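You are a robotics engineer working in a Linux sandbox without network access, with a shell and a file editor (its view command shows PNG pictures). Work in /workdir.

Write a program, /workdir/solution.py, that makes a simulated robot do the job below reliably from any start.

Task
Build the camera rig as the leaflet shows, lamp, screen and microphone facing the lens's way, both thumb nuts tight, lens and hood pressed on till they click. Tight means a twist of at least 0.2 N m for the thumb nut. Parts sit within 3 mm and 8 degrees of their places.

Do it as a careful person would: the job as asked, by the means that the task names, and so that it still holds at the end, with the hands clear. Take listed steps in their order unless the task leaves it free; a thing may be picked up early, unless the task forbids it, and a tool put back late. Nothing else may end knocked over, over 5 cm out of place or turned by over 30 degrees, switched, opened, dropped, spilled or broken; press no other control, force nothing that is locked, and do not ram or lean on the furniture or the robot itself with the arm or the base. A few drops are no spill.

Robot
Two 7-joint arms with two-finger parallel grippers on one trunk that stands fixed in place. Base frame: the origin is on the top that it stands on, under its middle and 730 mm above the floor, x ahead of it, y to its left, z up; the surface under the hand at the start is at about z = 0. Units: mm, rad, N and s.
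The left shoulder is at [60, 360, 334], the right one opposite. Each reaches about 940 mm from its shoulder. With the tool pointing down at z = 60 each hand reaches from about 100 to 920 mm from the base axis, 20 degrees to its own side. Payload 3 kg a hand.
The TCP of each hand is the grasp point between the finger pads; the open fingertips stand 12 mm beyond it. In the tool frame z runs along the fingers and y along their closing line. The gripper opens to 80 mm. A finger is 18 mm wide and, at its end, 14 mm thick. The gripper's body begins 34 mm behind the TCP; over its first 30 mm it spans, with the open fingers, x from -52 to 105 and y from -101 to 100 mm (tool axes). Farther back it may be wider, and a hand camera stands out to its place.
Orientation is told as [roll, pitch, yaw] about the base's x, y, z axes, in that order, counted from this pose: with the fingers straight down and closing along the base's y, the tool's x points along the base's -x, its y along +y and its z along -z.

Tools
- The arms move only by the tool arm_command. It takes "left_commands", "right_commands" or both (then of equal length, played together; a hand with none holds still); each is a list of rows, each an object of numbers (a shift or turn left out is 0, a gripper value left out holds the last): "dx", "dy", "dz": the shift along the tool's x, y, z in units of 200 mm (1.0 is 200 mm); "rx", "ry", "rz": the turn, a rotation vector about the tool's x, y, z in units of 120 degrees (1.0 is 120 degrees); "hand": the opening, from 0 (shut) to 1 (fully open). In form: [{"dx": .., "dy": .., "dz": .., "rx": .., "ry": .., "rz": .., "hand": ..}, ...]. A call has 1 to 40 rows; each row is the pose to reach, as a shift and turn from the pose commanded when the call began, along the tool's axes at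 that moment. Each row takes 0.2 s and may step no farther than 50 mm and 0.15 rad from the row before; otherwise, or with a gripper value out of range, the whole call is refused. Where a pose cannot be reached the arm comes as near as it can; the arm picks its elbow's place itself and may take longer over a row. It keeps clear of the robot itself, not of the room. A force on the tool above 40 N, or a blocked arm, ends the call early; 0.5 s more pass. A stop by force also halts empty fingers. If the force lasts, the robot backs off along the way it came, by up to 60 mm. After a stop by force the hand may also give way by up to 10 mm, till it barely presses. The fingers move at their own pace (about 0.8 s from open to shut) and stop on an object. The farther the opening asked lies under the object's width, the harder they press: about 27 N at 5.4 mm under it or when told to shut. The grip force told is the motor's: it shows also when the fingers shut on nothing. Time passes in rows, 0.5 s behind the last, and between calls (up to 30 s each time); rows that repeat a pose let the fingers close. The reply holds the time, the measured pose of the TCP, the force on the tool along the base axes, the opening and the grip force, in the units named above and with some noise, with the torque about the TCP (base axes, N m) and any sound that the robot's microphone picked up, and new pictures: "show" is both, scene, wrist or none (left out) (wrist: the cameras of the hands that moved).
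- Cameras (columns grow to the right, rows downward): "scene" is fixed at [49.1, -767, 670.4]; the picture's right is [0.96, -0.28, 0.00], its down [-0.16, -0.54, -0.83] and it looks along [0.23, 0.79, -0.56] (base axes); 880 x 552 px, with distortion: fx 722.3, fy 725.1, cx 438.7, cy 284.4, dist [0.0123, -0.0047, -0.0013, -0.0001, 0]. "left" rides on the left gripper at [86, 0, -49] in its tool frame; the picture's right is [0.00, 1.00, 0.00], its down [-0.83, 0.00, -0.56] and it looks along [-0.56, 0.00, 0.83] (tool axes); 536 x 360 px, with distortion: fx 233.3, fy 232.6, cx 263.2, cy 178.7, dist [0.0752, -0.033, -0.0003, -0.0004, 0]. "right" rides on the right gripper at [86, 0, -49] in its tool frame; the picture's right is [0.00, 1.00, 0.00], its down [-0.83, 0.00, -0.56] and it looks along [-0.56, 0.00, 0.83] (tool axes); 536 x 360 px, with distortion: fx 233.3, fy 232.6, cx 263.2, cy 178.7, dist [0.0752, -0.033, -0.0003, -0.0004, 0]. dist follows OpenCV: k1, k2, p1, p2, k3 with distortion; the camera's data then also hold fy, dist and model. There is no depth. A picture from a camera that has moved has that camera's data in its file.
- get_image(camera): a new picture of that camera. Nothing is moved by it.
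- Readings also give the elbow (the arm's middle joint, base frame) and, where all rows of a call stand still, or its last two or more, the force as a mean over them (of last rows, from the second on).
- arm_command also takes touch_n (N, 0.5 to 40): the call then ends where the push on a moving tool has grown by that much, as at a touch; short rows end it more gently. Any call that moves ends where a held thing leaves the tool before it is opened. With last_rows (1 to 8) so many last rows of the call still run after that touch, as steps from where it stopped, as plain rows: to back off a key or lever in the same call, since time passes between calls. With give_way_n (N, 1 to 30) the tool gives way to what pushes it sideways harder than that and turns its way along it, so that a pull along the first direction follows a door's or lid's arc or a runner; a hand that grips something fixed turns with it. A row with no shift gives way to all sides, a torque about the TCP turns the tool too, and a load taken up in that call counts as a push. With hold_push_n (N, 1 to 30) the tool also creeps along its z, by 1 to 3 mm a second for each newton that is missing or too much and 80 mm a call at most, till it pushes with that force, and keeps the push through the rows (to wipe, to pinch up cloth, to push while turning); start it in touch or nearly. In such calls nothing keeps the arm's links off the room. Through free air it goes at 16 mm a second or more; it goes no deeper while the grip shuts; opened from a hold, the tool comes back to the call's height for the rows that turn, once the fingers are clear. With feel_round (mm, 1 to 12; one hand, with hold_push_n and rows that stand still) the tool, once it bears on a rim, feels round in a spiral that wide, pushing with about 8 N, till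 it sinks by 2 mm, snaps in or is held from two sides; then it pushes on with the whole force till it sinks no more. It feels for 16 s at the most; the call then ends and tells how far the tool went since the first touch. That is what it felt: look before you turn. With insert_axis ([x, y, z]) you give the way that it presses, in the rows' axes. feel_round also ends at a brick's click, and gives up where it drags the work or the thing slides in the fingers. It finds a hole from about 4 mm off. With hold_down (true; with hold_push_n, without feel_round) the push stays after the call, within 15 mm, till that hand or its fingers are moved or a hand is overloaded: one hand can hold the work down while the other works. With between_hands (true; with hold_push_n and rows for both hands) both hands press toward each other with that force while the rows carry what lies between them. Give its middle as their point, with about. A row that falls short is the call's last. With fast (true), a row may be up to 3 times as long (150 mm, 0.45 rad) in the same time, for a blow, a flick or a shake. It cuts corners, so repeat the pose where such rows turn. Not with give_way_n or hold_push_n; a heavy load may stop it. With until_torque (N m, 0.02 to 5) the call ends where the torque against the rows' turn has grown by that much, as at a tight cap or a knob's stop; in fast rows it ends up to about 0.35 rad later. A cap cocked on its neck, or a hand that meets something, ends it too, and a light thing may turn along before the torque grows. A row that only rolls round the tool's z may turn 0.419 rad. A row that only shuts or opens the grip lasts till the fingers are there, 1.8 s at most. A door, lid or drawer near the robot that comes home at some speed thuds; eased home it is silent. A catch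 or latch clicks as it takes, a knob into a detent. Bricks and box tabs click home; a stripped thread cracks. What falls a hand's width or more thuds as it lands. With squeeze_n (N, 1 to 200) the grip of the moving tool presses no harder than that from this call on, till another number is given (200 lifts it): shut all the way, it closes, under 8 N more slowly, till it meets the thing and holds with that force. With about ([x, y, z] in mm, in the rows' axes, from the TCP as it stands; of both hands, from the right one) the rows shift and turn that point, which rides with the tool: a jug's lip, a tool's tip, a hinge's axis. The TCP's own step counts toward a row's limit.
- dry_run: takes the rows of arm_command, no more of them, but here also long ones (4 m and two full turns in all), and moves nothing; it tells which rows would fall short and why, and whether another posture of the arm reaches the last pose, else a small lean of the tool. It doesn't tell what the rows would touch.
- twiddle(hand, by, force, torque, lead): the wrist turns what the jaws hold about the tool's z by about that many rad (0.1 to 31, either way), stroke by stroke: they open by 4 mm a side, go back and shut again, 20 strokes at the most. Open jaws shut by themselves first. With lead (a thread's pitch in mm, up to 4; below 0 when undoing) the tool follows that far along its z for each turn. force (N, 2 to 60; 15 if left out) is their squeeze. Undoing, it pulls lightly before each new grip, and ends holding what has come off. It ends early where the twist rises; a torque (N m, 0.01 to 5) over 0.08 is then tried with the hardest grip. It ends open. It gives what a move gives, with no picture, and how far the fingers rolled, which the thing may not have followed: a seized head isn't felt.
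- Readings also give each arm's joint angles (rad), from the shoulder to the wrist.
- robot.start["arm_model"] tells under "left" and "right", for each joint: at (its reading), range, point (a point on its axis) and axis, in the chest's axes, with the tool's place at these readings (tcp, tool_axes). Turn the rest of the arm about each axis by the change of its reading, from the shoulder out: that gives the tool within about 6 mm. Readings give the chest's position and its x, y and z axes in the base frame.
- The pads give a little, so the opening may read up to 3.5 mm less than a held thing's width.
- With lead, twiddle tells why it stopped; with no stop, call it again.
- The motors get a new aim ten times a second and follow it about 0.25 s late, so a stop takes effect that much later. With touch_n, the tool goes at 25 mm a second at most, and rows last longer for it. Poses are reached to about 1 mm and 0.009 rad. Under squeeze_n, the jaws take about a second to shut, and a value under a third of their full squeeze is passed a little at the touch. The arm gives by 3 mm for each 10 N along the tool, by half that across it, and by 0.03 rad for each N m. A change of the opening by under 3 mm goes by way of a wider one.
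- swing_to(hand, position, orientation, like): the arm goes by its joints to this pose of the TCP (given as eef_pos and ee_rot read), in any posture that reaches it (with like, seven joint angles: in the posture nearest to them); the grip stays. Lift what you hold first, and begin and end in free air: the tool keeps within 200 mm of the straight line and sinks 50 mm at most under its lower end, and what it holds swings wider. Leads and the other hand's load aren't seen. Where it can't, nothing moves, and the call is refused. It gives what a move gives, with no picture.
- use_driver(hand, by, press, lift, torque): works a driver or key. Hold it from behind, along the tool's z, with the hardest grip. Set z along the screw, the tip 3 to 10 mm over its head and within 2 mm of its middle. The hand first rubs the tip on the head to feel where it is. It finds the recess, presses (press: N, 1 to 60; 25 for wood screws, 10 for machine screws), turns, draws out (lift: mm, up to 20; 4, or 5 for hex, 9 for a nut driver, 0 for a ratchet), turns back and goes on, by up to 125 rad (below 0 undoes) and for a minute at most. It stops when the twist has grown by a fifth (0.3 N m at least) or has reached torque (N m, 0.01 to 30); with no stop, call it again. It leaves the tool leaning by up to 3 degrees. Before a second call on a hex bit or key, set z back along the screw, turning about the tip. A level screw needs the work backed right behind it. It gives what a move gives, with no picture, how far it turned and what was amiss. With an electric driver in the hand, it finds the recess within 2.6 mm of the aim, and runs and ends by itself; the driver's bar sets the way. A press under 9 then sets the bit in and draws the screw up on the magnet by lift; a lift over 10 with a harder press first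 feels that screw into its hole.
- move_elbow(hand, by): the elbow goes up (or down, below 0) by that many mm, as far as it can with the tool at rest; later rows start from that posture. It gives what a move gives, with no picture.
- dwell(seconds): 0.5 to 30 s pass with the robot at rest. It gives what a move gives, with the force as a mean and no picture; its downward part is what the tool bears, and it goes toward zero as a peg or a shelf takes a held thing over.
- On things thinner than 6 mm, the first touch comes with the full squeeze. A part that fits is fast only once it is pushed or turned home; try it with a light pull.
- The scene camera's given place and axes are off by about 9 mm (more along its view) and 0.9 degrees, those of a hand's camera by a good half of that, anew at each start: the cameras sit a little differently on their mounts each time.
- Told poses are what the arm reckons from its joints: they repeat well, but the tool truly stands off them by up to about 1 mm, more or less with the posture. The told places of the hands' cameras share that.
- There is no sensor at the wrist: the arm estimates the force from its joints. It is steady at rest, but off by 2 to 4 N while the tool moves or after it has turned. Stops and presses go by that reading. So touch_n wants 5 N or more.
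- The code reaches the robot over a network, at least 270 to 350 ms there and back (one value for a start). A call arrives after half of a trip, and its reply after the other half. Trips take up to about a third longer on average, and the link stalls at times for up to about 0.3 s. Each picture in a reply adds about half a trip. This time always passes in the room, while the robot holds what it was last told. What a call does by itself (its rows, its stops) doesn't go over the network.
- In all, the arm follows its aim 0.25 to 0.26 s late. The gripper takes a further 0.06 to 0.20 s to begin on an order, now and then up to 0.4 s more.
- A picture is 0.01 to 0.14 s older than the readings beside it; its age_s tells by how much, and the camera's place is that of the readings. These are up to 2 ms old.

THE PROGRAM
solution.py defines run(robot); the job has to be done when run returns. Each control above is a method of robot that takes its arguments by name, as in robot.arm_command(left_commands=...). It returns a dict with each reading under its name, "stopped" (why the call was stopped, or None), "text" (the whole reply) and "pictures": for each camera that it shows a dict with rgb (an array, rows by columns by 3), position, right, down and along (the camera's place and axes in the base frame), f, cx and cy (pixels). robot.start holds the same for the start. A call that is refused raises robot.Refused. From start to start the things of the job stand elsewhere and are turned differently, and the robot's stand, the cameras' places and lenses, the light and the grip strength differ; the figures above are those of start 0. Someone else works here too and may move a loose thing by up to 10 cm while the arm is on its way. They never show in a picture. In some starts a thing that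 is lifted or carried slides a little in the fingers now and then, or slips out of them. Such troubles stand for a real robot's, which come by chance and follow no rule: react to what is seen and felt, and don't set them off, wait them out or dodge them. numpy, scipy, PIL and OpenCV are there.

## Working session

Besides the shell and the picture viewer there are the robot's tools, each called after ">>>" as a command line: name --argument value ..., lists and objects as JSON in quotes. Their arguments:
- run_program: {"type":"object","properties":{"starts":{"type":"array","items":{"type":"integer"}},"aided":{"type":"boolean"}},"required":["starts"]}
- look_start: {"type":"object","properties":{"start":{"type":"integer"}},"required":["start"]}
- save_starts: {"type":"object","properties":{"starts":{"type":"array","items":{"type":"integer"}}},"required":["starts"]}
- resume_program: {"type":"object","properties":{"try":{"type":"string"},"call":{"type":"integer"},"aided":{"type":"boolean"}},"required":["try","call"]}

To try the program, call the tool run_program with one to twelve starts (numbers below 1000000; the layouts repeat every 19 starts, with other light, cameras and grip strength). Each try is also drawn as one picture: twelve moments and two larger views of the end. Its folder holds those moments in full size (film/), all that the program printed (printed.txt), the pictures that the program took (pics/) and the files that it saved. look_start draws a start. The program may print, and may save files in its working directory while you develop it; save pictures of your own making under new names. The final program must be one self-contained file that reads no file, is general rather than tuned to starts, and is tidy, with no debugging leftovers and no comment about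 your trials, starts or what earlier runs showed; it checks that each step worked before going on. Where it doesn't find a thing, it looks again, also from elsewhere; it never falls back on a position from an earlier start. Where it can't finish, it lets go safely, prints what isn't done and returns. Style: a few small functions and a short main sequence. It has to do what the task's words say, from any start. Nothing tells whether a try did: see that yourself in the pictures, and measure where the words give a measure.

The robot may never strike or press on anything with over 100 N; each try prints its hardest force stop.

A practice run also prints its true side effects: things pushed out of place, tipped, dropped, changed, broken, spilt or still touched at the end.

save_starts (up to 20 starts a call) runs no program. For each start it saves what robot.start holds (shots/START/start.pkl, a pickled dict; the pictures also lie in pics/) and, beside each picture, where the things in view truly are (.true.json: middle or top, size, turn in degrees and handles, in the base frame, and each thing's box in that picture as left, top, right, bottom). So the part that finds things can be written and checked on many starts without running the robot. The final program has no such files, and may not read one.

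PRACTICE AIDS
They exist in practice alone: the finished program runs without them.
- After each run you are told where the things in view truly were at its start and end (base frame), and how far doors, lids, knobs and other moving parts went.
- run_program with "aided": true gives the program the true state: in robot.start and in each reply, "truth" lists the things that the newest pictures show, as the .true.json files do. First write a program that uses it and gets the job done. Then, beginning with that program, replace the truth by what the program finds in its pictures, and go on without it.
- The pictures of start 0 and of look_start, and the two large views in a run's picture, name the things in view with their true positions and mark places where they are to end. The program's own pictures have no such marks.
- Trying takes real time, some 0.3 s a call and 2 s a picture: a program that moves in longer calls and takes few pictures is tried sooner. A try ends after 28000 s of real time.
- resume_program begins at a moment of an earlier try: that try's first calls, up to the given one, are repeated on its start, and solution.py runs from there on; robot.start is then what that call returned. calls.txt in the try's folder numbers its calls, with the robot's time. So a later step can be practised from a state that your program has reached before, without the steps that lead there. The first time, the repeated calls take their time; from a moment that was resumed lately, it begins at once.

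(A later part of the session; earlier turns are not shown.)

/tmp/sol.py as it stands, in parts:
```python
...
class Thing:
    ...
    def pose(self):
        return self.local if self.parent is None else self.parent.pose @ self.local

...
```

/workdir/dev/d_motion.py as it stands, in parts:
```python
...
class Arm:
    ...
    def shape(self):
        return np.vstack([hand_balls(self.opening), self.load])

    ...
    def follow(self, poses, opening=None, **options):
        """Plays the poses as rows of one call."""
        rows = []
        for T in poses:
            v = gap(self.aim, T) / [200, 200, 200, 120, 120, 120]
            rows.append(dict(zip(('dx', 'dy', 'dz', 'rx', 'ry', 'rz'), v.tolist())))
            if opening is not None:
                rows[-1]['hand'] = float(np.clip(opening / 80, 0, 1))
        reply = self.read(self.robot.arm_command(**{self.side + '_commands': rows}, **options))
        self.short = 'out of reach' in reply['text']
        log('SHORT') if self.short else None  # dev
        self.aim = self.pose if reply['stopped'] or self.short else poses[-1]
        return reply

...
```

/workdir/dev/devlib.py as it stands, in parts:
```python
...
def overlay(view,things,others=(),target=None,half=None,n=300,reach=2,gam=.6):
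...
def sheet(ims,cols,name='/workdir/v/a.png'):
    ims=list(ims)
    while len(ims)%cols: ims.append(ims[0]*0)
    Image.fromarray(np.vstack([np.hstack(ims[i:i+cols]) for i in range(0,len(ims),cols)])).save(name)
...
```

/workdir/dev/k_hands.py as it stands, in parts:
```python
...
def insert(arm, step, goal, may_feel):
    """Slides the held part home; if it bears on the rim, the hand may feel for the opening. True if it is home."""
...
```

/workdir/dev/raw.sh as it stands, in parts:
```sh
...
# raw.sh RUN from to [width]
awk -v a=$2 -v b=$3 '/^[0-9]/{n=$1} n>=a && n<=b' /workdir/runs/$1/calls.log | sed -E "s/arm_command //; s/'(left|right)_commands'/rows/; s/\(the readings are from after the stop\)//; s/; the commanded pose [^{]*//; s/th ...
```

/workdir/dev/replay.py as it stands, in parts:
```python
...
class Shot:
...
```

```bash
cd /workdir; for d in runs/025_* runs/020_* runs/021_* runs/024_* runs/016_* runs/01[4578]*; do grep -n "held thing left" $d/calls.log | cut -d: -f1 | while read l; do echo "== $d"; head -n $l $d/calls.log | grep "===== " | tail -1; sed -n "$((l-3)),$((l))p" $d/calls.log | sed -E "s/arm_command //; s/'(left|right)_commands'/rows/; s/ M\[[^]]*\]//; s/the commanded pose[^{]*//; s/'position'[^}]*//; s/ +/ /g" | cut -c1-150; tail -n +$l $d/calls.log | grep "look again" | head -2; done; done 2>/dev/null
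```

```text
== runs/025_start26
      # ===== pick lamp left w22 tilt 12 cost 0.7
443 t1115 {rows: 12, 'touch_n': 9} -> [ 413.6 -224.1 45. ] F[-0.1 -0.3 0.5] o36.0 g0.1 
444 t1117 {rows: 1} -> [ 413.5 -223.9 44.8] F[-0.4 -0.3 0.8] o21.8 g22.5 
 # opening 21.80 22
445 t1119 {rows: 5} -> [ 413.7 -224.1 126.1] F[-0.2 -0.5 -0.4] o0.0 g18.4 stopped in row 5 (left hand): the held thing left the tool; {'stopped in row
      # look again lamp 1.26 [ 413.66 -222.72   -0.  ]
      # look again microphone 0.54 [ 351.03 -144.71    0.  ]
== runs/025_start27
      # ===== pick bridge bar left w36 tilt 12 cost 1.1
230 t459 {rows: 12, 'touch_n': 9} -> [ 154.1 -100.2 14.5] F[-0.8 -0.1 1.2] o49.6 g0.0 
231 t461 {rows: 1} -> [ 154.3 -100.3 14.6] F[-0.3 -0.5 0.4] o35.8 g21.1 
 # opening 35.80 36
232 t463 {rows: 3} -> [154.2 -99.5 38.7] F[-1.6 -1.4 -1. ] o0.0 g15.7 stopped in row 3 (left hand): the held thing left the tool; {'stopped in row 3 (
      # look again bridge bar 1.13 [153.05 -99.59  -0.  ]
== runs/025_start38
      # ===== pick release plate right w70 tilt 24 cost 2.1
 # opening 69.60 70
57 t119 {rows: 3} -> [155.2 169.2 39.7] F[-1.8 0.3 -1.9] o69.6 g38.4 
58 t121 swing_to {'hand': 'right', } -> [155. 169.7 109.1] F[-2.3 0.7 -1.1] o69.6 g38.4 
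59 t124 swing_to {'hand': 'right', } -> [295.6 174.2 136. ] F[-1.2 1.3 0.2] o0.0 g29.4 stopped (right hand): the held thing left the tool; {'heard': '
      # look again release plate 0.28 [555.06 128.56   0.  ]
      # look again release plate 1.05 [183.27 182.36  -0.  ]
== runs/025_start43
      # ===== pick thumb nut right w27 tilt -0 cost 0.6
 # opening 25.60 27
252 t510 {rows: 3} -> [275.2 65.5 40.1] F[ 2.1 -0.9 -1.3] o25.6 g35.3 
253 t512 swing_to {'hand': 'right', } -> [275.2 66.1 111.2] F[ 1.4 -0.5 -1.4] o0.0 g22.9 
254 t513 swing_to {'hand': 'right', } -> [275.3 66.1 110.9] F[ 1.5 -1.3 0.8] o0.0 g23.2 stopped (right hand): the held thing left the tool; {'stopped 
      # look again thumb nut 0.96 [278.54  69.33  -0.  ]
      # look again shock mount 1.10 [ 290.81 -246.71   -0.  ]
== runs/025_start47
      # ===== pick power bank right w32 tilt 12 cost 0.6
 # opening 31.90 32
105 t220 {rows: 3} -> [339.6 318.9 56.3] F[ 0.1 -1.9 -1.6] o31.9 g35.6 
106 t222 swing_to {'hand': 'right', } -> [446. 134.4 207.4] F[-1.4 -2.7 -0.9] o31.9 g36.0 
107 t224 swing_to {'hand': 'right', } -> [ 442.5 -112.5 235.9] F[ 0.9 -1.9 1. ] o0.0 g27.2 stopped (right hand): the held thing left the tool; {'heard
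      # look again power bank 0.81 [464.08  37.16   0.  ]
      # look again power bank 0.89 [461.89  36.92  -0.  ]
== runs/020_start20
      # ===== pick thumb nut left w27 tilt -0 cost 0.4
277 t862 {rows: 1} -> [392.3 4.4 129.1] F[-2.3 1.7 0.4] o40.8 g0.1 
278 t936 twiddle {'hand': 'left', 'by': -31, 'lead': -1.25} -> [389.4 4.9 131.7] F[-0.8 0.1 0.3] o40.8 g0.0 {'fingers rolled': -17.296, 'strokes': 7}
279 t937 {rows: 1} -> [389.4 4.9 131.7] F[-0.7 -0.6 0.6] o25.7 g23.0 
280 t942 {rows: 21} -> [392.8 3.1 146.3] F[-1. 0.7 -0.2] o0.0 g14.6 stopped in row 17 (left hand): the held thing left the tool; {'stopped in row 17 (
      # look again thumb nut 0.29 [553.24 -55.59  -0.  ]
      # look again thumb nut 0.37 [ 247.5 -572.     0. ]
== runs/020_start21
      # ===== pick thumb nut left w27 tilt -0 cost 0.4
363 t1033 {rows: 1} -> [383.9 25.6 129. ] F[-0.4 0. -1.6] o41.1 g0.0 
364 t1108 twiddle {'hand': 'left', 'by': -31, 'lead': -1.25} -> [382.6 27.2 131.9] F[-1.1 -0.5 -1.9] o41.8 g0.1 {'fingers rolled': -10.647, 'strokes':
365 t1110 {rows: 1} -> [382.6 27.2 131.9] F[-0.7 -0.4 -1.7] o25.7 g19.9 
366 t1112 {rows: 15} -> [384.4 25.5 144. ] F[-0.4 -0.5 -1.2] o0.0 g14.9 stopped in row 11 (left hand): the held thing left the tool; {'stopped in row 
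      # look again thumb nut 0.31 [553.19  -2.31   0.  ]
      # look again thumb nut 0.34 [ 247.42 -570.99    0.  ]
== runs/020_start24
      # ===== pick thumb nut right w27 tilt -0 cost 0.6
 # opening 25.70 27
254 t498 {rows: 3} -> [274.8 63.9 40. ] F[-0.1 -0.2 -0.5] o25.7 g32.2 
255 t500 swing_to {'hand': 'right', } -> [275.4 64.5 100.6] F[-0.1 0.5 -1.3] o0.0 g21.0 
256 t502 swing_to {'hand': 'right', } -> [275.3 64.6 100.3] F[ 0.8 -0.5 1. ] o0.0 g21.5 stopped (right hand): the held thing left the tool; {'stopped 
      # look again thumb nut 0.80 [277.48  73.17  -0.  ]
      # look again filter 0.30 [ 299.22 -196.46    0.  ]
== runs/020_start30
      # ===== pick thumb nut left w27 tilt -0 cost 0.6
283 t833 {rows: 1} -> [319.6 -15.7 128.9] F[-0.2 0. 0.2] o41.0 g0.2 
284 t908 twiddle {'hand': 'left', 'by': -31, 'lead': -1.25} -> [318.7 -14.4 131.7] F[-1.2 0.7 0.8] o40.8 g0.0 {'fingers rolled': -17.994, 'strokes': 7
285 t910 {rows: 1} -> [318.7 -14.4 131.7] F[-1.4 1.1 0.7] o25.4 g36.9 
286 t914 {rows: 15} -> [320.4 -15.2 150.9] F[-1.4 0.4 -2. ] o0.0 g22.8 stopped in row 15 (left hand): the held thing left the tool; {'stopped in row 1
      # look again thumb nut 0.00 None
      # look again thumb nut 0.33 [ 195.87 -575.49    0.  ]
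== runs/020_start33
      # ===== pick thumb nut left w27 tilt -0 cost 0.4
 # !!!!! the left arm does not get through
280 t908 swing_to {'hand': 'left', } -> [ 300. -169. 128.9] F[-5.7 4. -0.2] o25.8 g29.5 stopped (left hand): the force on the tool passed its limit at
 # !!!!! the left arm does not get through
281 t912 swing_to {'hand': 'left', } -> [ 302.9 -174.6 163.9] F[-0.8 3. 0.4] o0.0 g23.4 stopped (left hand): the held thing left the tool; {'stops so 
      # look again thumb nut 0.34 [ 473.77 -268.86    0.  ]
      # look again thumb nut 0.37 [ 246.05 -573.75    0.  ]
== runs/016_start0
      # ===== pick baseplate right w18 tilt -0 cost 0.5
55 t117 {rows: 1} -> [413.6 113.4 115.5] F[-0.6 -2. 2.2] o18.0 g27.1 
 # opening 18.00 18
56 t118 {rows: 3} -> [413.3 113.1 131.6] F[ 0.8 -0.5 -19.6] o18.6 g27.5 
57 t124 swing_to {'hand': 'right', } -> [350.3 130.7 264.4] F[-0.6 -0.8 1.8] o0.0 g21.0 stopped (right hand): the held thing left the tool; {'stopped 
      # look again baseplate 0.82 [383.16  92.73  -0.  ]
== runs/016_start0
      # ===== pick baseplate right w18 tilt -0 cost 0.5
 # opening 18.00 18
56 t118 {rows: 3} -> [413.3 113.1 131.6] F[ 0.8 -0.5 -19.6] o18.6 g27.5 
57 t124 swing_to {'hand': 'right', } -> [350.3 130.7 264.4] F[-0.6 -0.8 1.8] o0.0 g21.0 stopped (right hand): the held thing left the tool; {'stopped 
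 # !!!!! the right arm does not get through: stopped (right hand): the held thing left the tool; 
      # look again baseplate 0.82 [383.16  92.73  -0.  ]
```

```bash
cd /workdir; cat dev/devlib.py; ls runs/025_start47 runs/025_start47/views | head -80; tail -30 runs/025_start47/printed.txt
```

```text
import sys; sys.path.insert(0,'/workdir/dev')
from e_vision import *
import b_shapes, pickle, time, glob, json
from PIL import Image
class FakeArm:
    def __init__(s,side,mount=CAMERA_MOUNT): s.side=side; s.mount=Mount(); s.mount.local=mount; s.opening=80
def mkview(arm,pic,pose,opening=80,hidden=np.zeros((0,4))):
    arm.pose=pose if isinstance(pose,np.ndarray) else frame(*pose); arm.opening=opening
    v=View(pic,arm,hidden); v.rgb=pic['rgb']; return v
def overlay(view,things,others=(),target=None,half=None,n=300,reach=2,gam=.6):
    c=view.project(things[0].centre if target is None else np.array(target,float))
    if half is None: half=things[0].shape.radius*1.05
    d=np.linalg.norm(view.camera[:3,3]-(things[0].centre if target is None else target)); h=half/d*233*1.1; s=n/2/h
    M=np.array([[-s,0,n/2+s*c[0]],[0,-s,n/2+s*c[1]]])
    im=cv2.warpAffine(np.clip(view.image*.45,0,1),M,(n,n),flags=cv2.INTER_CUBIC); im=(255*np.clip(im,0,1)**gam).astype(np.uint8)
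    for t in things:
        m=Match(view,t,list({*others,*things}),reach,2000)
        for p,o,w in zip(m.pixels,m.offsets,m.weights/np.maximum(m.expected,1e-6)):
            q=M@np.r_[p,1]
            cv2.circle(im,(int(q[0]*8),int(q[1]*8)),6,(0,255,0) if w>.3 and abs(o)<.6 else (255,255,0) if w>.3 else (255,0,255),-1,8,3)
    return im
def sheet(ims,cols,name='/workdir/v/a.png'):
    ims=list(ims)
    while len(ims)%cols: ims.append(ims[0]*0)
    Image.fromarray(np.vstack([np.hstack(ims[i:i+cols]) for i in range(0,len(ims),cols)])).save(name)
def paramfit(build,P,thing,views,others,reaches=(4,3,2,2,1.5),spread=LYING_FREE,prior=3.):
    """fit dict of numbers P of build(**P) and the pose"""
    keys=list(P); P0=dict(P)
    for reach in reaches:
        thing.shape=build(**P); ms=[m for m in (Match(v,thing,list({*others,thing}),reach,3000) for v in views) if len(m.index)]
        alt=[]
        for k in keys:
            for e in(1e-3,-1e-3):
                s=build(**{**P,k:P[k]+e})
                if len(s.edges)==len(thing.shape.edges): alt.append((s,e)); break
            else: alt.append((thing.shape,1))
        J=[];r=[];w=[]; piv=frame(thing.centre)
        for m in ms:
            world,miss,g=m.linear(); eye=apply(inv(thing.pose),m.view.camera[:3,3])
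            cols=[(((facing_edges(s.edges,eye)[0][m.index]-m.points)/e).clip(-3,3)@thing.pose[:3,:3].T*g).sum(1) for s,e in alt]
            J.append(np.c_[twist_rows(world,g,piv),np.array(cols).T.reshape(len(g),-1)]); r.append(miss); w.append(m.weights)
        J,r,w=np.vstack(J),np.concatenate(r),np.concatenate(w); sp=np.r_[spread+1e-6,np.full(len(keys),prior)]
        x=np.zeros(len(sp)); off=np.r_[np.zeros(6),[P[k]-P0[k] for k in keys]]
        for it in range(6):
            ww=w/(1+((r-J@x)/(.45*reach))**2)**2/.36
            C=np.linalg.inv(J.T@(J*ww[:,None])+np.diag(sp**-2.)); x=C@(J.T@(r*ww)-off/sp**2)
        thing.local=thing.local@inv(thing.pose)@piv@nudge(x[:6])@inv(piv)@thing.pose
        for k,d in zip(keys,x[6:]): P[k]=float(P[k]+d)
    thing.shape=build(**P); sd=np.sqrt(np.diag(C))[6:]
    return ' '.join(f'{k}={P[k]:.2f}'+(f'(±{s:.1f})' if s>.15 else '') for k,s in zip(keys,sd))
def orthoview(view,T,ur,vr,s=6,step=5,gam=.6):
    """picture of the plane T (its x right, y up)"""
    U,W=np.meshgrid(np.arange(ur[0],ur[1],1/s),np.arange(vr[1],vr[0],-1/s))
    uv=view.project(apply(T,np.stack([U,W,0*U],-1))).astype(np.float32)
    im=(255*np.clip(cv2.remap(view.image*.45,uv[...,0],uv[...,1],cv2.INTER_CUBIC),0,1)**gam).astype(np.uint8)
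    ov=im.copy()
    for a in range(-400,800,step):
        x=int((a-ur[0])*s); y=int((vr[1]-a)*s)
        cv2.line(ov,(x,0),(x,9999),(0,255,255),1); cv2.line(ov,(0,y),(9999,y),(0,255,255),1)
    im=cv2.addWeighted(im,.85,ov,.15,0)
    for a in range(-400,800,2*step):
        x=int((a-ur[0])*s); y=int((vr[1]-a)*s)
        cv2.putText(im,str(a),(x+1,10),0,.36,(255,255,0),1); cv2.putText(im,str(a),(1,y-2),0,.36,(255,255,0),1)
    return im
def facing(views,T,n=3,dmax=400):
    """views that look most squarely and closely at plane T"""
    def sc(v):
        d=v.camera[:3,3]-T[:3,3]; L=np.linalg.norm(d)
        return -abs(d@T[:3,2])**2/L**3*(v.mask[v.index(v.project(T[:3,3]))] and (d@v.camera[:3,2]<0))
    return sorted(views,key=sc)[:n]
def load_survey(s):
    D=pickle.load(open(sorted(glob.glob(f'/workdir/runs/00[89]_start{s}/survey.pkl'))[-1],'rb'))
    arms={k:FakeArm(k) for k in('left','right')}
    return list(arms.values()),[mkview(arms[d['side']],d['pic'],d['pose'],80,d['hidden']) for d in D]
def mosaic(views,z=0,xr=(-100,850),yr=(-900,800),s=.5):
    Xs,Ys=np.meshgrid(np.arange(xr[1],xr[0],-1/s),np.arange(yr[1],yr[0],-1/s),indexing='ij'); P=np.stack([Xs,Ys,0*Xs+z],-1)
    st=[]
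    for v in views:
        u=v.project(P); c=v.sample(u); c[~v.mask[v.index(u)]]=np.nan; st.append(c)
    import warnings; warnings.simplefilter('ignore')
    im=(255*np.clip(np.nan_to_num(np.nanmedian(st,0))*.5,0,1)**.8).astype(np.uint8)
    return im,(lambda p:(int((yr[1]-p[1])*s),int((xr[1]-p[0])*s)))
def load_cal(s):
    arms,V=load_survey(s); m,P=pickle.load(open('/workdir/dev/cal.pkl','rb'))[s]
    for a,k in zip(arms,m): a.mount.local=k
    return arms,V,P
TRUE_NAMES={'rig baseplate':'baseplate','video camera':'camera','camera battery':'battery','video lamp':'lamp','amber filter':'filter','camera lens':'lens'}
TRUE_OFF={'camera':shift(0,3.5),'lamp':shift(0,3.15),'microphone':shift(0,4),'monitor':turn(Z,180),'memory card':shift(z=5),'filter':shift(z=5)}
def truth_poses(things):
    out=[]
    for t in things:
        n=TRUE_NAMES.get(t['name'],t['name']); out.append((n,shift(*t['centre'][:2])@turn(Z,t['yaw'])@TRUE_OFF.get(n,np.eye(4))))
    return out
def truth_start(s): return truth_poses(json.load(open(f'/workdir/shots/{s}/pics/000_scene.true.json'))['things'])
runs/025_start47:
calls.log
calls.txt
ck_0049_0.pkl
ck_0049_explored.pkl
ck_0071_hover.pkl
ck_0076_1.pkl
ck_0245_end.pkl
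film
film.png
pics
printed.txt
solution.py
texts.log
views

runs/025_start47/views:
0005.pkl
0007.pkl
0009.pkl
0011.pkl
0013.pkl
0015.pkl
0017.pkl
0019.pkl
0021.pkl
0023.pkl
0026.pkl
0028.pkl
0030.pkl
0032.pkl
0034.pkl
0036.pkl
0038.pkl
0040.pkl
0042.pkl
0044.pkl
0046.pkl
0048.pkl
0054.pkl
0061.pkl
0065.pkl
0070.pkl
0076.pkl
0083.pkl
0090.pkl
0096.pkl
0102.pkl
0113.pkl
0115.pkl
0117.pkl
0119.pkl
0125.pkl
0131.pkl
0133.pkl
0135.pkl
0137.pkl
0144.pkl
0151.pkl
0157.pkl
0159.pkl
0161.pkl
0163.pkl
0170.pkl
0178.pkl
0180.pkl
0182.pkl
0184.pkl
0188.pkl
0195.pkl
0205.pkl
0210.pkl
0212.pkl
0214.pkl
0216.pkl
0223.pkl
0235.pkl
0237.pkl
0241.pkl
0243.pkl
the right arm does not get through; trying again
the power bank is not where it was; trying again
the power bank is not where it was; trying again
the power bank has moved; trying again
the power bank is not where it was; trying again
the power bank is not where it was; trying again
the left hand cannot get to its place; trying again
the left hand cannot get to its place; trying again
the power bank is not where it was; trying again
the power bank is not where it was; trying again
Stopped, because the power bank is not where it was. Not fitted: power bank, camera, memory card, battery, side grip, side grip, bridge bar, thumb nut, thumb nut, lens, hood, shock mount, lamp, microphone, filter, windscreen, monitor.
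the power bank is not where it was; trying again
```

```bash
cd /workdir; cat > /tmp/zoom.py <<'E'
import sys; sys.path.insert(0,'/workdir/dev')
from replay import *
# zoom.py run:n:x,y,z[:half] ...
ims=[]
for a in sys.argv[1:]:
    r,n,p,*h=a.split(':'); s=Shot(r,int(n))
    tgt=[float(v) for v in p.split(',')] if ',' in p else min((t for t in s.things if t.name.startswith(p)),key=lambda t:np.linalg.norm(t.centre-s.arm.pose[:3,3])).centre
    im=overlay(s.view,[],s.things,target=tgt,half=float(h[0]) if h else 45,n=330); cv2.putText(im,a[4:],(3,14),0,.4,(255,0,0),1); ims.append(im)
sheet(ims,4)
E
python3 /tmp/zoom.py 025_start47:102:power 025_start47:113:462,37,16 025_start47:115:462,37,16 025_start47:117:462,37,16 025_start47:119:462,37,16 025_start47:125:462,37,16 025_start47:144:462,37,16 025_start47:170:462,37,16; grep -n "power bank" runs/025_start47/calls.log | head -30
```

```text
91:      # ##### askew power bank
92:      # ===== pick power bank left w32 tilt 12 cost 1.5
100:      # close-up power bank [1.37] [ 1.2   0.5  -0.34]
117:      # close-up power bank [1.34] [0.2  0.2  0.77]
118:      # ===== pick power bank right w32 tilt 12 cost 0.6
125:      # close-up power bank [0.95] [ 2.2  -1.54  0.12]
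134:      # !!!!! the power bank is not where it was
146:      # look again power bank 0.81 [464.08  37.16   0.  ]
147:      # ===== pick power bank left w32 tilt -0 cost 0.7
154:      # close-up power bank [0.82] [-3.67  1.08 -0.62]
158:      # !!!!! the power bank is not where it was
169:      # look again power bank 0.89 [461.89  36.92  -0.  ]
170:      # ===== pick power bank right w32 tilt -12 cost 2.0
178:      # close-up power bank [0.55, 0.55, 0.55] [-8.53  0.93 -0.56]
179:      # !!!!! the power bank has moved
181:      # ===== pick power bank left w32 tilt -0 cost 2.9
188:      # close-up power bank [0.77] [ 2.35 -0.02  0.01]
192:      # !!!!! the power bank is not where it was
203:      # look again power bank 0.91 [460.26  35.29  -0.  ]
204:      # ===== pick power bank right w32 tilt -12 cost 1.9
212:      # close-up power bank [0.6, 0.47, 0.47] [-3.12  4.94 -1.1 ]
216:      # !!!!! the power bank is not where it was
229:      # look again power bank 0.83 [460.09  35.84  -0.  ]
230:      # ===== pick power bank left w32 tilt -0 cost 2.6
235:      # close-up power bank [0.8] [-5.04  0.31  2.58]
240:      # ===== pick power bank left w32 tilt -0 cost 2.8
245:      # close-up power bank [0.77] [-1.29 -0.83  0.27]
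250:      # ===== pick power bank right w32 tilt -12 cost 3.1
258:      # close-up power bank [0.54, 0.41, 0.41] [ 3.21 -2.13 -0.55]
259:      # !!!!! the power bank is not where it was
```

View /workdir/v/a.png

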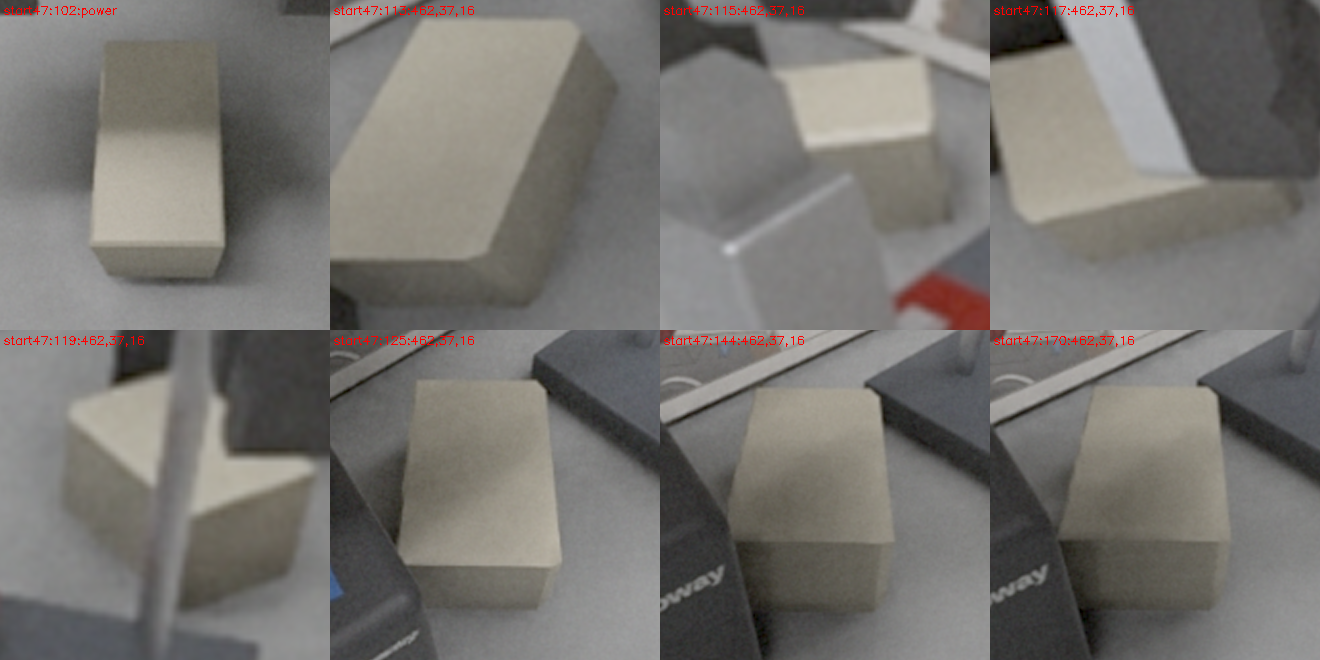

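```bash
cd /workdir; for d in runs/025_* runs/024_*; do awk -v d=$(basename $d) '/===== pick/{p=$4" "$5} /get_image/{n=$1} /# grip 2/{print d, n, p}' $d/calls.log; done | sort -k3,3 | awk '{c[$3]++; if(c[$3]<=3) print}'; grep -n "get_image" runs/025_start23/calls.log | wc -l;  awk '/===== pick/{p=$4" "$5} /get_image/{n=$1} /# close-up/{print n, p}' runs/025_start23/calls.log | tr '\n' ';'
```

```text
025_start31 276 bridge bar
025_start31 287 bridge bar
025_start25 138 camera left
025_start31 147 camera left
025_start23 713 filter right
025_start25 587 filter left
025_start27 589 filter right
025_start43 521 hood left
025_start23 665 lamp left
025_start25 540 lamp left
025_start27 541 lamp right
025_start38 593 lens left
025_start43 472 lens left
025_start23 364 memory card
025_start25 163 memory card
025_start26 133 memory card
025_start23 315 power bank
025_start25 112 power bank
025_start31 117 power bank
025_start27 65 release plate
025_start31 89 release plate
025_start38 160 release plate
025_start38 528 shock mount
025_start43 565 shock mount
025_start25 209 side grip
025_start25 224 side grip
025_start25 237 side grip
025_start23 481 thumb nut
025_start23 531 thumb nut
025_start25 416 thumb nut
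025_start23 746 windscreen left
025_start23 772 windscreen left
025_start25 618 windscreen left
160
53 shock mount;75 shock mount;98 shock mount;120 shock mount;142 shock mount;165 shock mount;187 shock mount;207 shock mount;227 shock mount;266 shock mount;278 shock mount;285 release plate;305 power bank;334 camera right;354 memory card;383 battery right;404 side grip;428 side grip;451 bridge bar;473 thumb nut;523 thumb nut;576 lens left;603 hood right;634 shock mount;656 lamp left;681 microphone left;703 filter right;735 windscreen left;754 windscreen left;758 windscreen left;794 monitor right;awk: fatal: cannot open file `runs/024_start15/calls.log' for reading: No such file or directory
```

```bash
cd /workdir; cat > /tmp/zoom2.py <<'E'
import sys; sys.path.insert(0,'/workdir/dev')
from replay import *
ims=[]
for a in sys.argv[1:]:
    r,n,p,*h=a.split(':'); s=Shot('025_start'+r,int(n))
    if p=='held': t=next(t for t in s.things if isinstance(t.parent,FakeArm))
    else: t=min((t for t in s.things if t.name.startswith(p)),key=lambda t:np.linalg.norm(t.centre-s.arm.pose[:3,3]))
    im=overlay(s.view,[],s.things,target=t.centre,half=float(h[0]) if h else t.shape.radius*1.05,n=330); cv2.putText(im,a,(3,14),0,.4,(255,0,0),1); ims.append(im)
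sheet(ims,4)
E
ls runs/025_start23/views | tr '\n' ' ' | sed 's/.pkl//g' | cut -c280-620; python3 /tmp/zoom2.py 23:315:held 23:364:held 25:163:held 23:713:held 25:587:held 23:383:battery 25:209:held 23:665:held 38:528:held 38:593:held 23:481:held 23:746:held
```

```text
 0203 0207 0214 0217 0220 0223 0227 0234 0237 0240 0243 0247 0254 0256 0258 0260 0262 0266 0272 0278 0285 0292 0295 0301 0305 0312 0315 0320 0327 0334 0340 0343 0349 0354 0361 0364 0369 0376 0383 0389 0392 0399 0404 0410 0413 0422 0428 0434 0437 0444 0451 0457 0460 0467 0473 0479 0481 0485 0519 0523 0529 0531 0535 0569 0576 0587 0590 0596 
```

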